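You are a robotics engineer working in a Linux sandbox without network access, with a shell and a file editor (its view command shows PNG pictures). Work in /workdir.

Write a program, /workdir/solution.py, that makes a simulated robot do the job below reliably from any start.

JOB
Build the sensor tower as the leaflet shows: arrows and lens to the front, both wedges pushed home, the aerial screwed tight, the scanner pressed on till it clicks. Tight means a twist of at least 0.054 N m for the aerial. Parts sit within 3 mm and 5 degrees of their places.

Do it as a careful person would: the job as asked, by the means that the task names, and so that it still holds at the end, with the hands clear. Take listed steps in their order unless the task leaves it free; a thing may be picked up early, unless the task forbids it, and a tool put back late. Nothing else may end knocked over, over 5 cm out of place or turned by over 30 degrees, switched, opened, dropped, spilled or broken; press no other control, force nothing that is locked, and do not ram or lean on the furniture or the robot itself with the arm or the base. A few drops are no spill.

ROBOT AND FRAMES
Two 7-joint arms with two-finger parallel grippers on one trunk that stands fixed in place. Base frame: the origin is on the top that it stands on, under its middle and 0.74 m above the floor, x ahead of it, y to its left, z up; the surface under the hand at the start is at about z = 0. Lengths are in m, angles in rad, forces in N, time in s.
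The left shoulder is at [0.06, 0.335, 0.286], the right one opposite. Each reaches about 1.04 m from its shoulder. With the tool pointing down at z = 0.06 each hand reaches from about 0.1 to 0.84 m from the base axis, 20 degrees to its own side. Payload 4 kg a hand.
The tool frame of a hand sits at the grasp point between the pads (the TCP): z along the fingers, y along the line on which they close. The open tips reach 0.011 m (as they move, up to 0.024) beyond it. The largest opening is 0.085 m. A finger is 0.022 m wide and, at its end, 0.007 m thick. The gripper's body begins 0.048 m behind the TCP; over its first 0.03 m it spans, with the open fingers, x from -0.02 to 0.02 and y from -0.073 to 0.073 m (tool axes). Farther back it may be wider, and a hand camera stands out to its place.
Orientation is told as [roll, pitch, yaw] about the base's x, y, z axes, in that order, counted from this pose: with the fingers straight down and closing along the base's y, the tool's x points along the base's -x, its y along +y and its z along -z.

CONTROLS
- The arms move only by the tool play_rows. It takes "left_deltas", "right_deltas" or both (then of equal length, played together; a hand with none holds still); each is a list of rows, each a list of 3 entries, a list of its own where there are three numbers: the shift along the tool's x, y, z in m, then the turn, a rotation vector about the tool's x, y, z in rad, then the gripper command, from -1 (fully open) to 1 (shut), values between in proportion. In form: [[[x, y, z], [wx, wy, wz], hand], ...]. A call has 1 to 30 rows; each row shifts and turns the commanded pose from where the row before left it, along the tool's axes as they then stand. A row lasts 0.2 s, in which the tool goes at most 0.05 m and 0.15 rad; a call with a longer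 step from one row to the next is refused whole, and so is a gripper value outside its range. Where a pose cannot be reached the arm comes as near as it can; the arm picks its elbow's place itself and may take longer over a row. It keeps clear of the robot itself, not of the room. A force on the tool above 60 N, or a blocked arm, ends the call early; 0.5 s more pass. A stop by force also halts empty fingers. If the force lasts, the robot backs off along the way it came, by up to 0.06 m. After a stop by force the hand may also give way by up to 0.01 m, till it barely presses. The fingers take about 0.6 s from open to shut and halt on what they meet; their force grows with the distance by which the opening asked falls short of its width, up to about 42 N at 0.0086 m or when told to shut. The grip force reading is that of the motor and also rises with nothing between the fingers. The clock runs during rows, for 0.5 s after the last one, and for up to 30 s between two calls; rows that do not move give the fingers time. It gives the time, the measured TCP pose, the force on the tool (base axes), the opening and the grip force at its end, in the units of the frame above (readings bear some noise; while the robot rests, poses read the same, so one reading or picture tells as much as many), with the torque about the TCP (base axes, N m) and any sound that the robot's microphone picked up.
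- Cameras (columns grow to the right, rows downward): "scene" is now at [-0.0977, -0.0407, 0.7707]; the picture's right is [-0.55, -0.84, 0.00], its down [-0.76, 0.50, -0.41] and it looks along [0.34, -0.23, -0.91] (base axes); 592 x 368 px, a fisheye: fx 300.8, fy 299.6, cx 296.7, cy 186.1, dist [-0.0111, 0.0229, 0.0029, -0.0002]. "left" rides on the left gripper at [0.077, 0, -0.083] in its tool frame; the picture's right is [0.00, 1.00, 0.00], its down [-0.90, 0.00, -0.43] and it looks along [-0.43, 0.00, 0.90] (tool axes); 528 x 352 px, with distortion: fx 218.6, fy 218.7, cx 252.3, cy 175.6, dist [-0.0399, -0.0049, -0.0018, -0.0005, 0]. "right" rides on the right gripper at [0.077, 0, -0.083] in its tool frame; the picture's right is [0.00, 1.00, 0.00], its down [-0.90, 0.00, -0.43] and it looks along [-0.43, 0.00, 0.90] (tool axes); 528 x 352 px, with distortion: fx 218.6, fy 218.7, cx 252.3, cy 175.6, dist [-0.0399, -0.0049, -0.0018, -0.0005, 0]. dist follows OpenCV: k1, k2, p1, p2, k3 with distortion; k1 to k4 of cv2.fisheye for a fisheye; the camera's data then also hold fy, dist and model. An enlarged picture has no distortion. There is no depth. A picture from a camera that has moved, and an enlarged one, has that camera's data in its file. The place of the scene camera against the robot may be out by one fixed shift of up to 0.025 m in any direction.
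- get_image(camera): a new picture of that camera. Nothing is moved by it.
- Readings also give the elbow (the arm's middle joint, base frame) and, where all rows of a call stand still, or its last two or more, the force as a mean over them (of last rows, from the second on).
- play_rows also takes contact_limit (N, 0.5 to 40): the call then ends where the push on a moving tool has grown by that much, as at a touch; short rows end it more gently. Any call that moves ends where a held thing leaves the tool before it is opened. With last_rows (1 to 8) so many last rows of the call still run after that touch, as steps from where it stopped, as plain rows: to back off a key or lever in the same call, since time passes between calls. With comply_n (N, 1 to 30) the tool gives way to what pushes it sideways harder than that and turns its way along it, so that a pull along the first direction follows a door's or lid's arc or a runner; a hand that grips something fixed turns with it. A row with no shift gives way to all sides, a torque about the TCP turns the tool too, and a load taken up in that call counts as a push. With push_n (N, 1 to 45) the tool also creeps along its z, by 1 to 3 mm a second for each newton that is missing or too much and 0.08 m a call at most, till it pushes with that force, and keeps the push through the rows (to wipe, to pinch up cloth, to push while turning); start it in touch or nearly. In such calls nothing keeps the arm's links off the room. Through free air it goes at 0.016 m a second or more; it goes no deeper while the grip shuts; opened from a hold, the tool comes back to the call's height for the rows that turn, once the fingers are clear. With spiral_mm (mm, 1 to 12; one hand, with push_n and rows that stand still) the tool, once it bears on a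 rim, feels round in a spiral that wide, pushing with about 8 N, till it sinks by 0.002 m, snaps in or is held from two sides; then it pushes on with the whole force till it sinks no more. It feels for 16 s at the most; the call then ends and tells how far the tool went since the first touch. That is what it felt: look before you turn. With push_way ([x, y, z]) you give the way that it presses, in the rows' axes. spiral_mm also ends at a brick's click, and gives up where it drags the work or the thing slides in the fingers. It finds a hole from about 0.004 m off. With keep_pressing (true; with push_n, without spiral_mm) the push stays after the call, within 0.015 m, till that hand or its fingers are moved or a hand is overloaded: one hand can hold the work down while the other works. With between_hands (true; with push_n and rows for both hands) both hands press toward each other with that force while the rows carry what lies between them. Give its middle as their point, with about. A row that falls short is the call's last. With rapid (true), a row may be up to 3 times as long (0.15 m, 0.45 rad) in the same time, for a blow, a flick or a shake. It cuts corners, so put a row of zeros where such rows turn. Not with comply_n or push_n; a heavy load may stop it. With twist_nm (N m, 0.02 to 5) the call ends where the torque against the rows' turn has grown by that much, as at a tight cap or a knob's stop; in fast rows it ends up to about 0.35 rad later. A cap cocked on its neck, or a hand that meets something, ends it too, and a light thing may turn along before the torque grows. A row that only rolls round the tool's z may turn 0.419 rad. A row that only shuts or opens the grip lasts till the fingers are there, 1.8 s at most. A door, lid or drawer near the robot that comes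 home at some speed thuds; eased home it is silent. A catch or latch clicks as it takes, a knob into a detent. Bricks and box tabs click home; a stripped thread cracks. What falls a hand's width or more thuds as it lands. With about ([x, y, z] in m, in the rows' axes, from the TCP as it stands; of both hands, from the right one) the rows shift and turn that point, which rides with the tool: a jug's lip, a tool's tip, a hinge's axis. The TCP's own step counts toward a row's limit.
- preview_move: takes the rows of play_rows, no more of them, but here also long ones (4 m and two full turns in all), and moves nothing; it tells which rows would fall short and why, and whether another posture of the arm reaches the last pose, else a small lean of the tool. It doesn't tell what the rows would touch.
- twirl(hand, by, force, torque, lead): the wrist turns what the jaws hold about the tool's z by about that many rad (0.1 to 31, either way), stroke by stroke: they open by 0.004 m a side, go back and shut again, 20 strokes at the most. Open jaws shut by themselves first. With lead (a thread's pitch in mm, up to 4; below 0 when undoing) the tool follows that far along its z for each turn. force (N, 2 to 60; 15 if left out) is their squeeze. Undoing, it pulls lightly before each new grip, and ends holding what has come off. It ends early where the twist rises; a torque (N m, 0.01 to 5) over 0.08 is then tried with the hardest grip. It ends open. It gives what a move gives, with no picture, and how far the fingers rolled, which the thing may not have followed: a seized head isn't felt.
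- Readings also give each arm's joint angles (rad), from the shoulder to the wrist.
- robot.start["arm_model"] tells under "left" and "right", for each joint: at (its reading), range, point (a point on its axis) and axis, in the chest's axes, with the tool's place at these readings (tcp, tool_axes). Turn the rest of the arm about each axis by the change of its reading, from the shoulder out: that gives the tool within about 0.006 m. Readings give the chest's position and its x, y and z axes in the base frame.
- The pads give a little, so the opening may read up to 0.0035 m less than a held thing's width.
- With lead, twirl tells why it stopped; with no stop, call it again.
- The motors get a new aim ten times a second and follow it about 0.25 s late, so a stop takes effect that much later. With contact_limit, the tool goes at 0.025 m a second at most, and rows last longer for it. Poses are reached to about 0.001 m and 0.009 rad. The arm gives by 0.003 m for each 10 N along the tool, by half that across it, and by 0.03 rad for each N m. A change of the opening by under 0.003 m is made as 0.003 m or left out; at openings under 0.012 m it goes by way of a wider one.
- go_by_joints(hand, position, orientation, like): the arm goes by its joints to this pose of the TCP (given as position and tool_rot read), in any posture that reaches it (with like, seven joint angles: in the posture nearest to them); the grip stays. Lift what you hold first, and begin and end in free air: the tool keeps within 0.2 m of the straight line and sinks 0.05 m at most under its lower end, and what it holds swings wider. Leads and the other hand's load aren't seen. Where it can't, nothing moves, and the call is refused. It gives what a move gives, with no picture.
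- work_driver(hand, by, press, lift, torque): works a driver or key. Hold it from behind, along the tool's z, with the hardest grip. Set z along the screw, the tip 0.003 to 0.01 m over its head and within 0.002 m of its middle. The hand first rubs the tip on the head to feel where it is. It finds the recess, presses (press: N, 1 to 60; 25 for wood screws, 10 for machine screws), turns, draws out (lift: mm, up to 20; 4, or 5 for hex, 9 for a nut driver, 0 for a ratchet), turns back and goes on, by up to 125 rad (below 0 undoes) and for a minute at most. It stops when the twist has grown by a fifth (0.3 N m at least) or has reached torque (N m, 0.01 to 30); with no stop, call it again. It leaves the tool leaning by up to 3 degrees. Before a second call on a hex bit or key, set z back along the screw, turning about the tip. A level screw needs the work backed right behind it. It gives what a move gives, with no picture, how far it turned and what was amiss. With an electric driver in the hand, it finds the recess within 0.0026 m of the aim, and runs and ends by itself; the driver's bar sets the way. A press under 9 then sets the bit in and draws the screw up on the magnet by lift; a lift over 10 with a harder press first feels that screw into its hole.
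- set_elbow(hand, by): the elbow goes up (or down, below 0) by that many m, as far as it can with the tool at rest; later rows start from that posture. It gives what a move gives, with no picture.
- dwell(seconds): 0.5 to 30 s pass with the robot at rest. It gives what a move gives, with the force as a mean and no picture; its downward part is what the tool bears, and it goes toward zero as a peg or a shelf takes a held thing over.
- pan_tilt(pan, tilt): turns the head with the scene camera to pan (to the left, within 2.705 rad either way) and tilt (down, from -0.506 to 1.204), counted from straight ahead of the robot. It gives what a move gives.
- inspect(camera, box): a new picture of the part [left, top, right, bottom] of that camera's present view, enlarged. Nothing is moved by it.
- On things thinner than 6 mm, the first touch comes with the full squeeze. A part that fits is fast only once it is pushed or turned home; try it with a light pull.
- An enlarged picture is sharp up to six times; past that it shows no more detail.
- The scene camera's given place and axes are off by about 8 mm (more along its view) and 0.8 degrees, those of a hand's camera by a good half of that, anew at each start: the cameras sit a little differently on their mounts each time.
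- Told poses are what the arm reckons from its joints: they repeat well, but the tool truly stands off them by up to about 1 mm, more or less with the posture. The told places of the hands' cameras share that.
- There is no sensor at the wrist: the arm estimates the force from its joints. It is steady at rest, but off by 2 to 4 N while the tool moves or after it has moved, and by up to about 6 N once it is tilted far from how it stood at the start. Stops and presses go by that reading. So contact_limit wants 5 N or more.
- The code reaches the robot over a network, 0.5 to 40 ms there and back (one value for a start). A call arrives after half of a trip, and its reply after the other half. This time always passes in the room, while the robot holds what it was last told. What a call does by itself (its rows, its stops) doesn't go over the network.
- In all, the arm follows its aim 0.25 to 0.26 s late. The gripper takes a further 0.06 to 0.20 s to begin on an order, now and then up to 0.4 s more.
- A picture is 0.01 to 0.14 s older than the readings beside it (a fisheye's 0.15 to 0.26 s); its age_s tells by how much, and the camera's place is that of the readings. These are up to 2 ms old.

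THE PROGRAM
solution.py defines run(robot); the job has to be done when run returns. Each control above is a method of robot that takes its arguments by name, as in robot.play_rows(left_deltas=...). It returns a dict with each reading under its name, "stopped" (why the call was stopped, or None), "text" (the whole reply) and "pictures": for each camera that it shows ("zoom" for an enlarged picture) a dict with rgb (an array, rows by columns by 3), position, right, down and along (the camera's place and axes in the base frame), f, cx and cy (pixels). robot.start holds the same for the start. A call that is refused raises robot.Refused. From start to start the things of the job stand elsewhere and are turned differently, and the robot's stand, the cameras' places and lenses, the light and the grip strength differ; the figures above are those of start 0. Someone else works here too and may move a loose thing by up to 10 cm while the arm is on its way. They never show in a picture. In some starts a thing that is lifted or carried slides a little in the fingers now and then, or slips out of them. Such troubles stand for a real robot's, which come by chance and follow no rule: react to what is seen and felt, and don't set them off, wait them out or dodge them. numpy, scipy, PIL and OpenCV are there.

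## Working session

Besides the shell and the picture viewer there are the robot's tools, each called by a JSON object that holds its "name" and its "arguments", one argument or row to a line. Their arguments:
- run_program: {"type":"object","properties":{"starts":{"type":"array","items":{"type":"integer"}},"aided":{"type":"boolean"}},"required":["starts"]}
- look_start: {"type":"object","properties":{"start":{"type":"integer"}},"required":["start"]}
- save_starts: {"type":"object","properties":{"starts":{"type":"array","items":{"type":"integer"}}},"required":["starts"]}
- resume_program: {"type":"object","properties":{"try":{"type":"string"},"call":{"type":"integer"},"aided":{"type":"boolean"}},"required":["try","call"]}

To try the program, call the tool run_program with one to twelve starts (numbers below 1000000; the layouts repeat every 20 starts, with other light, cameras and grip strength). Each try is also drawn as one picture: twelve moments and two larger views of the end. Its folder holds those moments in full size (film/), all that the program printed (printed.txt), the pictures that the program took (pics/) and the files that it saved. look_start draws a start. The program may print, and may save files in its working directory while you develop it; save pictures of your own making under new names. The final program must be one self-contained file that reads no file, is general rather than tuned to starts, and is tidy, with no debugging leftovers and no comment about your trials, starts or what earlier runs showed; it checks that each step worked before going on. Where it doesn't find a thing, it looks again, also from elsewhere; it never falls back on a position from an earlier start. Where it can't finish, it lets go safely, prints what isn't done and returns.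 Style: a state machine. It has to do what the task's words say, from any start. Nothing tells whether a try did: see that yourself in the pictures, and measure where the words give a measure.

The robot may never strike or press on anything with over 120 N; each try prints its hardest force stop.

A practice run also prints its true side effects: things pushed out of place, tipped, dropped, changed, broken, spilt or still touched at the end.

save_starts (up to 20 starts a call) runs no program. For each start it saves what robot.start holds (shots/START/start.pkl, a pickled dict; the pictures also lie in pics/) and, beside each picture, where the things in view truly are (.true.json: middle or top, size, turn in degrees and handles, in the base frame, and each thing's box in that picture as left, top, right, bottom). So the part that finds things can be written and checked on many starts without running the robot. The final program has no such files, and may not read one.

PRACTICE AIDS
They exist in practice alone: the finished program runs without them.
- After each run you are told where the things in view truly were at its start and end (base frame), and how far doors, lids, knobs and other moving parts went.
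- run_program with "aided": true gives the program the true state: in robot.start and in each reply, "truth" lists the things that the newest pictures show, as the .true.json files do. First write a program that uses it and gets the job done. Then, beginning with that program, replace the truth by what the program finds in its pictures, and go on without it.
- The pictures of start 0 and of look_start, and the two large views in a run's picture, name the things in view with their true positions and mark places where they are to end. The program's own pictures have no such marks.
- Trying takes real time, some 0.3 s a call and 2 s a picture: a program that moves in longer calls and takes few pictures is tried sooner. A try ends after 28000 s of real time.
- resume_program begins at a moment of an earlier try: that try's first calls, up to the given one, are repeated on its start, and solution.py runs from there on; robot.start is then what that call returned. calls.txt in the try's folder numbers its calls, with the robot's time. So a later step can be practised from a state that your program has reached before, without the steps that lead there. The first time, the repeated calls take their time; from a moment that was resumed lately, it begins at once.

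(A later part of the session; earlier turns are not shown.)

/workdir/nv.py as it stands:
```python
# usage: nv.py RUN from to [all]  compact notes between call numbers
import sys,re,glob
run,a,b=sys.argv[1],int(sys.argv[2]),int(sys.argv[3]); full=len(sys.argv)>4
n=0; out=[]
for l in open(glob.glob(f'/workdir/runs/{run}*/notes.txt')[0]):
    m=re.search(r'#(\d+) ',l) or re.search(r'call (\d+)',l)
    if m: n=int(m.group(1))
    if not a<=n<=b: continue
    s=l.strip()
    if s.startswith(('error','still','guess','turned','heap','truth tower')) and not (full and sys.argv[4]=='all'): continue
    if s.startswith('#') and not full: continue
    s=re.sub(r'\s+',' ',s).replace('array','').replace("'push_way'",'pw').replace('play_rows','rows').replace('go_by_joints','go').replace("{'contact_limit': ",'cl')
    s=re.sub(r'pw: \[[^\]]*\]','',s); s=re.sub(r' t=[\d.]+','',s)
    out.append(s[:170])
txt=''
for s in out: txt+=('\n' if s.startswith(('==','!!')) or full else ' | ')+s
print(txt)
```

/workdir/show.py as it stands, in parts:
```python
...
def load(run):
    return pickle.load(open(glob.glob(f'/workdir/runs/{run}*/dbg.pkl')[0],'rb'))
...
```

```bash
cd /workdir; cat > tv.py <<'E'
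import sys,pickle,glob
D=pickle.load(open(glob.glob(f'runs/{sys.argv[1]}*/dbg.pkl')[0],'rb')); last={}
for v in D['views']:
    if int(sys.argv[2])<=v['n']<=int(sys.argv[3]) and v['truth']:
        for t in v['truth']:
            if any(w in t['name'] for w in sys.argv[4:]):
                key=t['name']; c=(t['centre'],t['yaw'],t['tilt'])
                if c not in last.setdefault(key,[]): last[key].append(c); print(v['n'],key,*c)
E
python tv.py 031_start163 300 400 base wedge aerial; python nv.py 031_start163 339 375 | grep -E "go_by|play" | cut -c1-130
```

```text
300 tower base [0.272, 0.036, 0.011] -93.0 0
300 wedge [0.275, 0.083, 0.112] 87.0 0
300 wedge [0.269, -0.011, 0.112] -93.0 0
300 aerial [0.314, -0.021, 0.159] -138.0 0
308 wedge [0.274, 0.084, 0.112] 87.0 0
308 wedge [0.269, -0.011, 0.112] -94.0 0
308 aerial [0.314, -0.022, 0.145] -138.0 0
327 wedge [0.269, 0.254, 0.025] 2.0 0
375 tower base [0.275, 0.05, 0.011] -93.0 0
375 wedge [0.272, 0.002, 0.112] -94.0 0
375 aerial [0.317, -0.008, 0.145] -138.0 0
```

```bash
cd /workdir; python tv.py 031_start170 0 600 base; awk '/INDUCED drop of the rear/{f=1} f' runs/031_start170/notes.txt | grep -v -E "error \[|   heap|guess|still" | cut -c1-150 | awk '/isn.t where/{c++} c<1' | grep -v " view " | tail -62
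```

```text
4 tower base [0.328, 0.079, 0.011] 88.0 0
95 tower base [0.326, 0.078, 0.011] 88.0 0
140 tower base [0.325, 0.078, 0.011] 88.0 0
209 tower base [0.326, 0.101, 0.011] 84.0 0
433 tower base [0.327, 0.101, 0.011] 83.0 0
   loose 1.98 [ 0.2  -0.21 -0.04 -0.07 -0.04  0.14] [98.9 89.4  6.4 89.9 -0.1 94. ]
== grasp rear panel call 182 t=417.7
      #183 t=418.5 play_rows left 1  p=[135.3  72.7  82.3] F=[0.6, 1.1, -0.5] gap=0.0851 gf=0.1   
      #184 t=422.8 play_rows left 19 {'contact_limit': 7} p=[133.3 108.   21.4] F=[0.8, 0.9, -0.3] gap=0.0851 gf=0.0   
   loose 1.91 [-0.31  0.36 -0.4  -0.06 -0.07 -0.06] [98.6 89.1  6.8 89.9 -0.1 93.9]
      #186 t=423.5 play_rows left 1  p=[132.2 108.   22.5] F=[1.4, 1.4, -1.3] gap=0.0851 gf=0.0   
      #187 t=425.1 play_rows left 1  p=[132.1 107.5  22.6] F=[1.4, 1.4, -1.2] gap=0.0696 gf=42.2   
== lift rear panel call 187 t=425.1
      #188 t=428.4 play_rows left 14 {'contact_limit': 15} p=[132.1 107.9  77.5] F=[1.2, 0.2, -5.5] gap=0.0696 gf=41.7   
== carry rear panel call 188 t=428.4
      #189 t=430.0 go_by_joints left   p=[132.  108.  107.9] F=[0.7, 0.6, -5.7] gap=0.0696 gf=41.4   
      #190 t=433.7 go_by_joints left   p=[ 365.9 -141.6  226. ] F=[-0.8, 2.2, -0.6] gap=0.0696 gf=41.7   
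      #191 t=437.4 go_by_joints left   p=[ 526.1 -265.7  551.3] F=[-0.3, -0.6, -0.1] gap=0.0696 gf=42.1   
      #192 t=439.8 go_by_joints left   p=[ 534.  -289.4  102.4] F=[1.7, -0.7, 2.5] gap=0.0696 gf=41.1   
== set_down rear panel call 192 t=439.8
   held 0.93 [-0.08 -0.07 -0.15  0.11  0.05 -0.05]
      #194 t=444.7 play_rows left 21 {'contact_limit': 7} p=[ 534.8 -290.3   47.8] F=[1.5, 1.5, 7.7] gap=0.0696 gf=42.2   
      #195 t=446.1 play_rows left 1  p=[ 534.7 -290.2   47.5] F=[1.3, 0.7, 4.1] gap=0.0788 gf=0.0   
      #196 t=449.6 play_rows left 15 {'contact_limit': 12} p=[ 473.5 -289.8   79.5] F=[3.0, 0.9, 1.1] gap=0.0788 gf=0.0   
== choose rear panel call 196 t=449.6
== approach rear panel call 196 t=449.6
      #197 t=478.2 play_rows left 1  p=[ 473.1 -290.    79.4] F=[3.0, 0.9, 1.0] gap=0.0287 gf=0.2   
      #198 t=479.7 go_by_joints left   p=[ 478.9 -319.2  257.1] F=[-0.1, 0.7, 1.8] gap=0.0287 gf=0.1   
      #199 t=491.1 go_by_joints left   p=[ 549.8 -212.3  171.3] F=[0.6, -2.0, 1.9] gap=0.0287 gf=0.1   
   loose 1.96 [-0.09  0.4  -1.07 -0.07  0.1  -0.  ] [ 549.6 -326.    64.1 -179.8   89.9  -89.8]
== grasp rear panel call 200 t=491.1
      #201 t=492.0 play_rows left 1  p=[ 549.8 -213.5  171.5] F=[0.9, -1.5, 1.6] gap=0.0287 gf=0.0   
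      #202 t=496.3 play_rows left 19 {'contact_limit': 7} p=[ 549.2 -262.5  122.2] F=[1.0, 0.2, 1.6] gap=0.0287 gf=0.1   
   loose 2.0 [-0.09 -0.4   0.39 -0.03  0.01  0.  ] [ 550.  -325.6   64.2  178.5   89.9  -91.4]
      #204 t=497.1 play_rows left 1  p=[ 549.2 -262.4  122.5] F=[1.0, 0.3, 1.7] gap=0.0287 gf=0.0   
      #205 t=498.0 play_rows left 1  p=[ 550.3 -262.2  122.2] F=[0.2, 0.1, 1.8] gap=0.0129 gf=42.5   
== lift rear panel call 205 t=498.0
      #206 t=501.3 play_rows left 14 {'contact_limit': 15} p=[ 549.9 -261.6  178.5] F=[0.6, -0.6, -1.0] gap=0.0129 gf=42.0   
== carry rear panel call 206 t=501.3
      #207 t=502.3 go_by_joints left   p=[ 549.4 -261.3  208.1] F=[0.9, -0.5, 1.3] gap=0.0129 gf=41.2   
      #208 t=509.6 go_by_joints left   p=[ 218.4 -110.   118.4] F=[2.3, -1.8, -4.1] gap=0.0129 gf=42.3   
== set_down rear panel call 208 t=509.6
   held 0.94 [-0.06 -0.06 -0.21 -0.27  0.   -0.01]
      #210 t=514.4 play_rows left 21 {'contact_limit': 7} p=[ 218.6 -110.    64.3] F=[2.2, 0.7, -1.2] gap=0.0129 gf=41.2 ['stopped in row 20 (left han
      #211 t=515.3 play_rows left 1  p=[ 218.6 -110.    64.3] F=[2.2, 0.6, -1.3] gap=0.0206 gf=0.1   
      #212 t=518.8 play_rows left 15 {'contact_limit': 12} p=[ 268.5 -110.3  113.8] F=[0.5, -0.3, -2.6] gap=0.0206 gf=0.0   
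== choose rear panel call 212 t=518.8
== approach rear panel call 212 t=518.8
      #213 t=519.9 play_rows left 1  p=[ 268.9 -110.   113.9] F=[1.3, 0.0, -2.2] gap=0.0287 gf=0.1   
      #214 t=521.4 go_by_joints left   p=[ 287.7 -130.5  233.8] F=[1.3, 0.5, -3.6] gap=0.0287 gf=0.0   
      #215 t=524.1 go_by_joints left   p=[ 160.4 -109.6  137.2] F=[2.3, 0.7, -2.2] gap=0.0287 gf=0.0   
   loose 2.0 [-0.9   0.3  -0.05  0.   -0.01  0.37] [ 160.9 -110.3   -0.     0.    -0.  -179.6]
== grasp rear panel call 216 t=524.1
      #217 t=524.9 play_rows left 1  p=[ 160.5 -110.1  136.6] F=[1.4, 0.5, -2.0] gap=0.0287 gf=0.0   
      #218 t=529.2 play_rows left 19 {'contact_limit': 7} p=[ 160.4 -110.1   66.4] F=[0.3, 1.4, 0.0] gap=0.0287 gf=0.1   
   loose 2.0 [ 0.46 -0.06 -0.08  0.   -0.03 -0.03] [ 160.4 -110.2   -0.1    0.    -0.  -179.7]
      #220 t=530.0 play_rows left 1  p=[ 160.4 -110.3   66.8] F=[0.3, 1.5, 0.0] gap=0.0287 gf=0.0   
      #221 t=531.0 play_rows left 1  p=[ 160.4 -110.4   66.8] F=[0.4, 1.2, 0.1] gap=0.0123 gf=41.8   
== lift rear panel call 221 t=531.0
      #222 t=534.4 play_rows left 14 {'contact_limit': 15} p=[ 160.6 -110.5  121.6] F=[1.7, 1.7, -5.1] gap=0.0123 gf=41.8   
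== carry rear panel call 222 t=534.4
      #223 t=535.8 go_by_joints left   p=[ 165.5 -136.5  238.7] F=[0.8, -0.8, -1.9] gap=0.0123 gf=41.9   
      #224 t=539.5 go_by_joints left   p=[279.8  79.5 206.8] F=[-0.5, -0.9, -3.7] gap=0.0123 gf=41.9   
== lower rear panel call 224 t=539.5
   held 0.96 [ 0.   -0.09 -0.04 -0.02 -0.03  0.12]
   tower 0.21 [ 0.58  0.69 -0.67  0.08  0.12  1.75]
   tower 0.32 [ 9.42  1.16 -0.51  0.07  0.31 -4.35]
```

```bash
cd /workdir && ls && wc -l dev/*.py && cat build.py && cat ed.py
```

```text
bak
build.py
bx.py
cal0.pkl
cases.txt
dev
ed.py
m.png
m2.png
mont.py
nv.py
o1.txt
o2.txt
off.py
pics
runs
shots
show.py
solution.py
start0
t1.py
t10.py
t11.py
t12.py
t13.py
t2.py
t20.py
t21.py
t22.py
t23.py
t24.py
t25.py
t26.py
t27.py
t28.py
t3.py
t30.py
t31.py
t32.py
t33.py
t34.py
t35.py
t36.py
t37.py
t38.py
t39.py
t4.py
t40.py
t41.py
t42.py
t43.py
t44.py
t45.py
t46.py
t47.py
t48.py
t49.py
t5.py
t6.py
t7.py
t8.py
t9.py
tab.py
th.py
tv.py
unused.py
   279 dev/a_geom.py
   197 dev/b_parts.py
   317 dev/c_vision.py
   186 dev/d_arm.py
   140 dev/dbg.py
    32 dev/e1.py
    36 dev/e2.py
    46 dev/e3.py
    63 dev/e4.py
     8 dev/e5.py
    43 dev/e6.py
   401 dev/e_world.py
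   329 dev/f_sight.py
   471 dev/g_job.py
    25 dev/hdr.py
    42 dev/kin0.py
    56 dev/lib0.py
    29 dev/meas.py
    92 dev/vis1.py
    14 dev/x1.py
    15 dev/x2.py
    34 dev/x3.py
    15 dev/x4.py
  2870 total
import sys,re
mods=['hdr','a_geom','b_parts','c_vision','d_arm','e_world','f_sight','g_job']
src=''.join(open(f'/workdir/dev/{m}.py').read() for m in mods)
if 'final' in sys.argv:
    src=''.join(l for l in src.splitlines(True) if not l.rstrip().endswith('#DBG'))
else:
    dbg=open('/workdir/dev/dbg.py').read()
    opts=[a for a in sys.argv[1:] if a.startswith('{')]; sys.argv=[a for a in sys.argv if not a.startswith('{')]
    if opts: dbg=dbg.replace('DROPS = {}','DROPS = '+opts[0])
    if len(sys.argv)>2: dbg=dbg.replace('RESUME = None',f'RESUME = ("{sys.argv[1]}", {sys.argv[2]})')
    src+='\n\n'+dbg
open('/workdir/solution.py','w').write(src)
compile(src,'s','exec'); print(len(src.splitlines()),'lines')
def sub(p,*pairs):
    p='/workdir/dev/'+p+'.py'; s=open(p).read()
    for a,b in pairs:
        assert s.count(a)==1,(p,a,s.count(a))
        s=s.replace(a,b)
    open(p,'w').write(s)
```

```bash
cd /workdir && cat dev/g_job.py
```

```text
# ---------------------------------------------------------------- the job

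TOUCH = 7  # the push, in N, that counts as a touch
SEATED = 0.0015  # how near to its seat a part has to come before it is let go
TWIST, PITCH = 0.08, 1.0  # the aerial's torque in N m, and its thread in mm
PATIENCE = 12  # how many mishaps are borne with one part; putting it down counts as half of one


class Job:
    """The state machine: each state is a method that returns the next state, or None at the end."""

    def __init__(self, robot):
        self.link = Link(robot)
        self.arms = [Arm(self.link, name) for name in ("left", "right")]
        self.world = World(self.arms)
        self.sight = Sight(self.link, self.world)
        self.arm = None  # the arm that isn't parked
        self.part = self.plan = self.tool = self.goal = None
        self.hold = None  # the pose of the part in the tool frame while it is held
        self.mishaps, self.inspected = collections.Counter(), False

    def run(self):
        state = self.begin
        state = resumed(self) or state  #DBG
        while state:
            trace_state(self, state)  #DBG
            try:
                state = state()
            except Exception as trouble:
                print(f"{state.__name__}: {trouble}")
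                note("!!", trouble); trace_trouble(self, trouble)  #DBG
                self.mishaps[self.part] += 1
                if state in (self.give_up, self.park):
                    state = self.report
                else:
                    state = self.recover if self.mishaps[self.part] <= PATIENCE else self.give_up

    # ---- moves that the states share

    def swing(self, arm, q, splits=3):
        try:
            arrived = arm.swing(q)
        except self.link.robot.Refused:
            if not splits:
                raise
            self.swing(arm, (arm.q + q) / 2, splits - 1)
            return self.swing(arm, q, splits - 1)
        if not arrived:
            raise Trouble(f"the arm was stopped: {self.link.reply['stopped']}")

    def travel(self, q):
        load = [] if self.hold is None else [(self.part.shape, self.hold)]
        path = None if q is None else self.world.route(self.arm, q, self.arm.gap, load and self.part, load)
        if path is None:
            raise Trouble("there is no free way")
        for posture in path:
            self.swing(self.arm, posture)

    def use(self, arm):
        """Parks the arm in use unless it is this one."""
        if self.arm and self.arm is not arm:
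            self.travel(self.arm.PARKED)
        self.arm = arm

    def ease(self, *legs, limit=TOUCH):
        if not self.arm.glide(*legs, contact_limit=limit):
            raise Trouble(f"the hand was stopped: {self.link.reply['stopped']}")

    def holding(self):
        return abs(self.arm.gap - self.plan.grip.width + MM) < 0.003 and self.arm.grip == 1

    def check_hold(self):
        if not self.holding():
            raise Trouble(f"the {self.part.name} isn't in the fingers")

    def let_go(self, width):
        """Opens the fingers from this width and draws the hand back."""
        self.arm.set_gap(width + DROP_SPARE)
        self.hold = None
        self.ease((self.arm.aim @ shift(z=-HOVER), 0.005), limit=12)

    def look_round(self, centre, half):
        """Pictures of the space round this place from three sides, by the hand that gets round it best."""
        world, views = self.world, []
        rounds = [(arm, world.vantages(arm, centre, min(0.35, 0.2 + half), 3)) for arm in self.arms]
        arm, postures = max(rounds, key=lambda pair: np.ptp([q[6] for q in pair[1]] or [0]) + (pair[0] is self.arm))
        for q in postures:
            self.use(arm)
            self.travel(q)
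            if not views:
                self.sight.view_tower(arm)
            views.append(arm.look(square(*centre[:2], half, centre[2], centre[2])))
        return views

    def measure(self):
        """Looks at the held part and the tower together, and renews the goal."""
        arm, part, world = self.arm, self.part, self.world
        self.check_hold()
        seen = self.sight.held(arm, part, self.hold, self.plan.grip)
        if seen is None:
            raise Trouble(f"the {part.name} isn't seen in the hand")
        self.hold = seen
        base = self.sight.mates(arm, part, self.hold)
        if base is None:
            raise Trouble("the tower isn't where it was")
        self.goal = world.seat(part, self.goal.turn, base)

    def way(self):
        return self.goal.T[:3, :3] @ self.part.kind.way

    def short(self):
        """How far the held part still is from its seat."""
        return (self.goal.T - self.arm.T @ self.hold)[:3, 3] @ self.way()

    def lined_up(self, short):
        """The tool's pose with the held part this far before its seat."""
        return shift(*-short * self.way()) @ self.goal.T @ inv(self.hold)

    def advance(self, limit):
        """Moves the part on towards its seat till it touches, slowly where it may meet something."""
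        start, short = self.arm.aim, self.short()
        marks = [(mark + margin, step) for mark in [*self.part.kind.entries, 0.0]
                 for margin, step in ((0.005, 0.004), (-0.003, 0.001))]
        legs = []
        for left, step in marks:
            if left < min([short] + [gone for gone, _ in legs]):
                legs.append((left, step))
        self.arm.glide(*((shift(*self.way() * (short - left)) @ start, step) for left, step in legs),
                       contact_limit=limit)
        note("   advanced", round(self.short() / MM, 1), O6(self.goal.T, self.arm.T @ self.hold))  #DBG
        self.check_hold()

    def press(self, rows, force, **options):
        self.arm.stand(rows, push_n=force, push_way=(self.way() @ self.arm.T[:3, :3]).tolist(), **options)
        note("   pressed", round(self.short() / MM, 1), O6(self.goal.T, self.arm.T @ self.hold))  #DBG
        self.check_hold()

    # ---- getting to know the workplace

    def begin(self):
        self.use(None)
        for arm in self.arms:
            self.swing(arm, arm.PARKED)
        self.world.base = None
        self.sight.face_table()
        self.sight.room()
        self.sight.survey()
        return self.calibrate

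    def calibrate(self):
        """Looks at the base from several sides with each hand, to learn how the cameras sit."""
        world = self.world
        for arm in self.arms:
            self.use(arm)
            seen = []
            for q in world.vantages(arm, world.base[:3, 3], 0.3, 3):
                self.travel(q)
                view = arm.look(corners_of([(BASE, world.base)], 0.03))
                start = self.sight.roughly(view, (0.004, 0.02, 0.02)).T
                found = fit([view], world.tower(), start, [0.005] * 3 + [0.02] * 3, 0.004, [(COLUMN, HERE)])
                note("   calibrate", round(found.support, 2), P6(found.T))  #DBG
                if found.support > 0.7:
                    seen.append((view, found))
                    world.base = levelled(found.T)
            if len(seen) < 2:
                raise Trouble("the base isn't seen from the hand")
            self.sight.calibrate_hand(arm, seen)
        self.use(None)
        self.sight.calibrate_head()
        self.sight.room()
        return self.survey

    def survey(self):
        """Looks over the table from the head, with both arms out of the way."""
        self.use(None)
        self.sight.loose_parts(self.sight.survey())
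        return self.choose

    def search(self):
        """Follows the next lead to a missing part with a hand's camera. The last leads are all over the table."""
        world, part = self.world, self.part
        if not part.leads:
            part.leads = [(np.array([x, y, 0.02]), 0.15)
                          for y in (-0.14, 0.14, -0.42, 0.42) for x in (0.25, 0.05, 0.48)]
            self.mishaps[part] += PATIENCE // 3
            if self.mishaps[part] > PATIENCE:
                raise Trouble(f"the {part.name} isn't in sight")
        centre, reach = part.leads.pop(0)
        views = self.look_round(centre, max(0.06, reach + part.shape.radius))
        score, T = self.sight.hunt(views, part, centre, reach) if len(views) > 1 else (0, None)
        if reach > CLOSE and score > LIKELY:
            part.leads.insert(0, (apply(T, part.shape.middle), CLOSE))
        if reach > CLOSE or score < PROVEN - 0.02 * self.mishaps[part]:
            return self.search
        if world.in_place(part, T, 0.0025) and not part.kind.stop:
            part.spot, part.done = part.seat @ world.entry(part, T)[0].turn, True
        else:
            part.T = T
        part.leads, part.berth = [], None
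        return self.choose

    # ---- fetching a part

    def choose(self):
        """Takes the leaflet's next step and plans it."""
        world = self.world
        part = next((part for part in world.parts if not part.done), None)
        if part is None:
            return self.park if self.inspected else self.inspect
        self.part, self.plan = part, None
        if self.mishaps[part] > PATIENCE:
            return self.give_up
        if part.T is None:
            return self.search
        self.plan = (world.direct(part, world.holds(part, part.kind.grips, self.arm))
                     or world.staged(part, world.holds(part, part.kind.all_grips, self.arm)))
        if self.plan is None:
            return self.shove
        self.goal = self.plan.goal
        return self.approach

    def shove(self):
        """Pushes a part that can't be gripped where it lies towards the open."""
        part = self.part
        push = self.world.shove(part)
        if push is None:
            raise Trouble(f"there is no way to take the {part.name}")
        arm, start, end = push
        self.use(arm)
        arm.set_gap(0)
        self.travel(self.world.posture(arm, start.T @ shift(z=-HOVER), start.swivel))
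        self.ease((start.T, 0.004), (end, 0.003), (end @ shift(z=-HOVER), 0.005))
        self.mishaps[part] += 1
        part.lose(end @ inv(start.T) @ part.T)
        return self.survey

    def approach(self):
        """Brings the open hand over the part and measures it from there."""
        arm, grip, pick = self.plan[:3]
        part, planned = self.part, self.part.T
        self.use(arm)
        arm.set_gap(self.world.opening(part, pick.T, grip.width)[0])
        self.travel(self.world.posture(arm, pick.T @ shift(z=-HOVER), pick.swivel))
        if not self.sight.loose(arm, part, True):
            raise Trouble(f"the {part.name} isn't where it was")
        distance, angle = apart(planned, part.T)
        self.tool = part.T @ inv(planned) @ pick.T
        gap, room = self.world.opening(part, self.tool, grip.width)
        if distance > 0.015 or angle > 15 * DEG or room < 0 or gap < arm.gap - 0.005:
            self.mishaps[part] += 0.5
            return self.choose
        return self.grasp

    def grasp(self):
        arm, part, nominal = self.arm, self.part, inv(self.tool) @ self.part.T
        arm.glide((self.tool @ shift(z=-HOVER), 0.01))
        self.ease((self.tool @ shift(z=-0.03), 0.005), (self.tool, 0.003))
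        if not self.sight.loose(arm, part, False):
            raise Trouble(f"the {part.name} isn't between the fingers")
        arm.glide((part.T @ inv(nominal), 0.002))
        arm.set_gap(0)
        self.check_hold()
        x, _, z, _, pitch, _ = offset(arm.T, part.T @ inv(nominal))
        self.hold = pose((x, 0, z), (0, pitch, 0)) @ inv(self.plan.grip.T)
        part.T = part.berth = None
        goal, short = self.world.entry(part, arm.T @ self.hold)
        if short > part.kind.entries[0] + 0.003:
            return self.lift
        self.goal = goal
        self.measure()
        return self.slide_in if part.shape is WEDGE else self.sink

    def lift(self):
        self.ease((shift(z=LIFT) @ self.arm.aim, 0.004), limit=15)
        return self.carry

    def carry(self):
        self.check_hold()
        self.travel(self.world.posture(self.arm, self.goal.over @ inv(self.hold), self.plan.place.swivel))
        return self.set_down if self.goal.turn is None else self.lower

    def set_down(self):
        """Puts the part on the table, to be taken anew."""
        arm, part = self.arm, self.part
        self.check_hold()
        self.mishaps[part] += 0.5
        seen = self.sight.held(arm, part, self.hold, self.plan.grip)
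        tool = self.goal.T @ inv(self.hold if seen is None else seen)
        arm.glide((shift(z=0.008) @ tool, 0.005), (shift(z=-0.003) @ tool, 0.001), contact_limit=TOUCH)
        part.T = self.goal.T
        self.let_go(self.plan.grip.width)
        return self.choose

    # ---- building it in

    def lower(self):
        """Brings the part from above the tower to just before where it goes in."""
        self.measure()
        self.arm.glide((self.goal.over @ inv(self.hold), 0.005))
        self.ease((self.goal.near @ inv(self.hold), 0.005))
        self.measure()
        self.arm.glide((self.goal.near @ inv(self.hold), 0.002))
        return self.slide_in if self.part.shape is WEDGE else self.sink

    def arrived(self):
        """Whether the held part has gone in as far as it goes by just sinking."""
        if self.short() > self.part.kind.stop + SEATED:
            self.measure()
        return self.short() < self.part.kind.stop + SEATED

    def sink(self):
        """Lowers the part onto its seat. Where it catches, it is pushed, felt into place, and tried a little aside."""
        steps = (lambda: self.advance(8), lambda: self.press(3, 10), lambda: self.press(5, 10, spiral_mm=3))
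        for x, y in ((0, 0), (1, 0), (-1, 0), (0, 1), (0, -1), (0, 0)):
            for step in steps if x == y else steps[:2]:
                step()
                if self.arrived():
                    return {AERIAL: self.screw_on, SCANNER: self.press_on}.get(self.part.shape, self.release)
            self.arm.glide((shift(x * MM, y * MM) @ self.lined_up(self.short() + 0.003), 0.002))
        raise Trouble(f"the {self.part.name} doesn't go in")

    def slide_in(self):
        """Starts a wedge through its tab. The light tower would slide along unfelt, so this goes by sight."""
        stop = self.part.kind.stop
        if self.short() > stop:
            self.arm.glide((shift(z=0.8 * MM) @ self.lined_up(stop), 0.002), contact_limit=10)
            self.measure()
        note("   slid", round(self.short() / MM, 1), O6(self.goal.T, self.arm.T @ self.hold))  #DBG
        if self.short() > stop + 0.003:
            raise Trouble(f"the {self.part.name} doesn't go in")
        return self.release

    def screw_on(self):
        """Twirls the aerial till it is tight at a fresh grip, too."""
        arm, part = self.arm, self.part
        self.hold, part.T = None, self.goal.T
        for _ in range(5):
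            reply = self.link.call("twirl", hand=arm.name, by=28.0, force=20, torque=TWIST, lead=PITCH)
            arm.aim, arm.grip = arm.T, 1 - 2 * arm.gap / FULL_GAP
            if arm.gap < self.plan.grip.width / 2:
                break
            if "twist" in str(reply["stopped"]) and reply["fingers rolled"] < 1.5:
                return self.release
        raise Trouble(f"the {part.name} doesn't get tight")

    def press_on(self):
        """Presses the scanner on its boss, harder and harder, till it clicks."""
        for force in (15, 20, 24, 28, 33, 38):
            if not self.link.clicked:
                self.press(6, force)
        if not self.link.clicked:
            raise Trouble(f"the {self.part.name} doesn't click")
        return self.release

    def release(self):
        part = self.part
        part.spot, part.T, part.berth = part.seat @ self.goal.turn, None, None
        if part.shape is WEDGE:
            part.spot = part.seat @ shift(x=max(0.0, self.short()))
        self.let_go(self.plan.grip.width)
        return self.pinch if part.shape is WEDGE else self.verify

    def pinch(self):
        """Squeezes a wedge's head against its tab: that pushes it home without pushing the tower."""
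        world, part = self.world, self.part
        gap = PINCHES[0].width + 2 * apart(part.seat, part.spot)[0] + 0.012
        picks = [(arm, grip, stop) for arm in self.arms
                 for grip, stop in world.picks(part, world.base @ part.seat, arm, PINCHES)
                 if world.hand_room(line(stop.T, stop.T @ shift(z=-HOVER)), [gap], part) > 0]
        if not picks:
            raise Trouble(f"there is no way to push the {part.name} home")
        arm, grip, stop = min(picks, key=lambda pick: 10 * lean_of(pick[2].T @ DOWN) + 3 * (pick[0] is not self.arm)
                              + np.abs(pick[2].q - pick[0].q).max())
        self.use(arm)
        arm.set_gap(gap)
        self.travel(world.posture(arm, stop.T @ shift(z=-0.05), stop.swivel))
        self.sight.view_tower(arm)
        tool = world.base @ part.seat @ grip.T
        arm.glide((tool @ shift(z=-0.05), 0.005))
        self.ease((tool, 0.003))
        arm.set_gap(0)
        if abs(arm.gap - grip.width) > 1.2 * MM:
            raise Trouble(f"the {part.name} isn't home")
        part.spot = part.seat
        self.let_go(grip.width + 0.004)
        return self.verify

    def verify(self):
        """Checks with the hand clear that the part sits in its place; in doubt, from several sides."""
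        part, sight = self.part, self.sight
        if not (sight.sits([sight.view_tower(self.arm)], part) or sight.sits(self.round_tower(), part)):
            raise Trouble(f"the {part.name} isn't in its place")
        part.done = True
        return self.choose

    def round_tower(self):
        return self.look_round(apply(self.world.base, (0, 0, 0.1)), 0.1)

    # ---- mishaps and the end

    def recover(self):
        """Gets the hand clear after a mishap. A part that doesn't stay in the hand has to be found anew."""
        arm, part, world = self.arm, self.part, self.world
        if part is None:
            return self.begin
        if self.plan:
            part.doubts[self.plan.arm, self.plan.grip] += 1
        last = part.T if part.spot is None else world.base @ part.spot
        if self.hold is not None:
            last = arm.T @ self.hold
            if self.holding() and world.entry(part, last)[1] > part.kind.entries[0] - 0.003:
                return self.withdraw
        near = arm and (self.hold is not None or world.hand_room([arm.T], [arm.gap]) < 0.02)
        if last is not None:
            part.lose(last)
        if near:
            self.let_go(arm.gap if arm.grip == 1 else arm.gap - DROP_SPARE)
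        return self.survey

    def withdraw(self):
        """Takes the held part away from the tower, finds that again and plans anew."""
        arm, part, world, grip = self.arm, self.part, self.world, self.plan.grip
        held = arm.aim @ self.hold
        if self.goal.turn is not None and apart(held, self.goal.T)[0] < 0.1:
            out = shift(*self.way() * min(0, self.short() - part.kind.entries[0] - 0.005)) @ arm.aim
            self.ease((out, 0.003), (shift(z=self.goal.over[2, 3] + 0.02 - (out @ self.hold)[2, 3]) @ out, 0.005),
                      limit=20)
        elif held[2, 3] < 0.15:
            self.ease((shift(z=0.04) @ arm.aim, 0.004), limit=20)
        if self.goal.turn is not None and self.sight.mates(arm, part, self.hold) is None:
            self.travel(arm.PARKED)
            self.sight.survey()
        holds = [Hold(arm, grip, Stop(arm.T, arm.q, 0.0, arm.q[None]), 0.0)]
        again = grip in part.kind.grips and part.doubts[arm, grip] % 2
        plan = again and world.direct(part, holds) or world.staged(part, holds)
        if not plan:
            raise Trouble(f"there is no place for the {part.name}")
        self.plan, self.goal = plan, plan.goal
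        return self.carry

    def inspect(self):
        """Looks the top of the finished tower over."""
        self.inspected, self.plan = True, None
        views = self.round_tower()
        for self.part in self.world.parts[7:]:
            if not self.sight.sits(views, self.part):
                raise Trouble(f"the {self.part.name} isn't in its place")
        return self.park

    def give_up(self):
        """Lowers what is held till it rests on something, lets go and parks the arm."""
        if self.hold is not None and self.holding():
            drop = corners_of([(self.part.shape, self.arm.T @ self.hold)])[:, 2].min() + 0.003
            self.arm.glide((shift(z=-drop) @ self.arm.aim, 0.003), contact_limit=TOUCH)
            self.let_go(self.plan.grip.width)
        self.hold = None
        return self.park

    def park(self):
        self.use(None)
        return self.report

    def report(self):
        left = [part.name for part in self.world.parts if not part.done]
        print("Not done: " + ", ".join(left) if left else "The tower is built.")


def run(robot):
    Job(robot).run()
```

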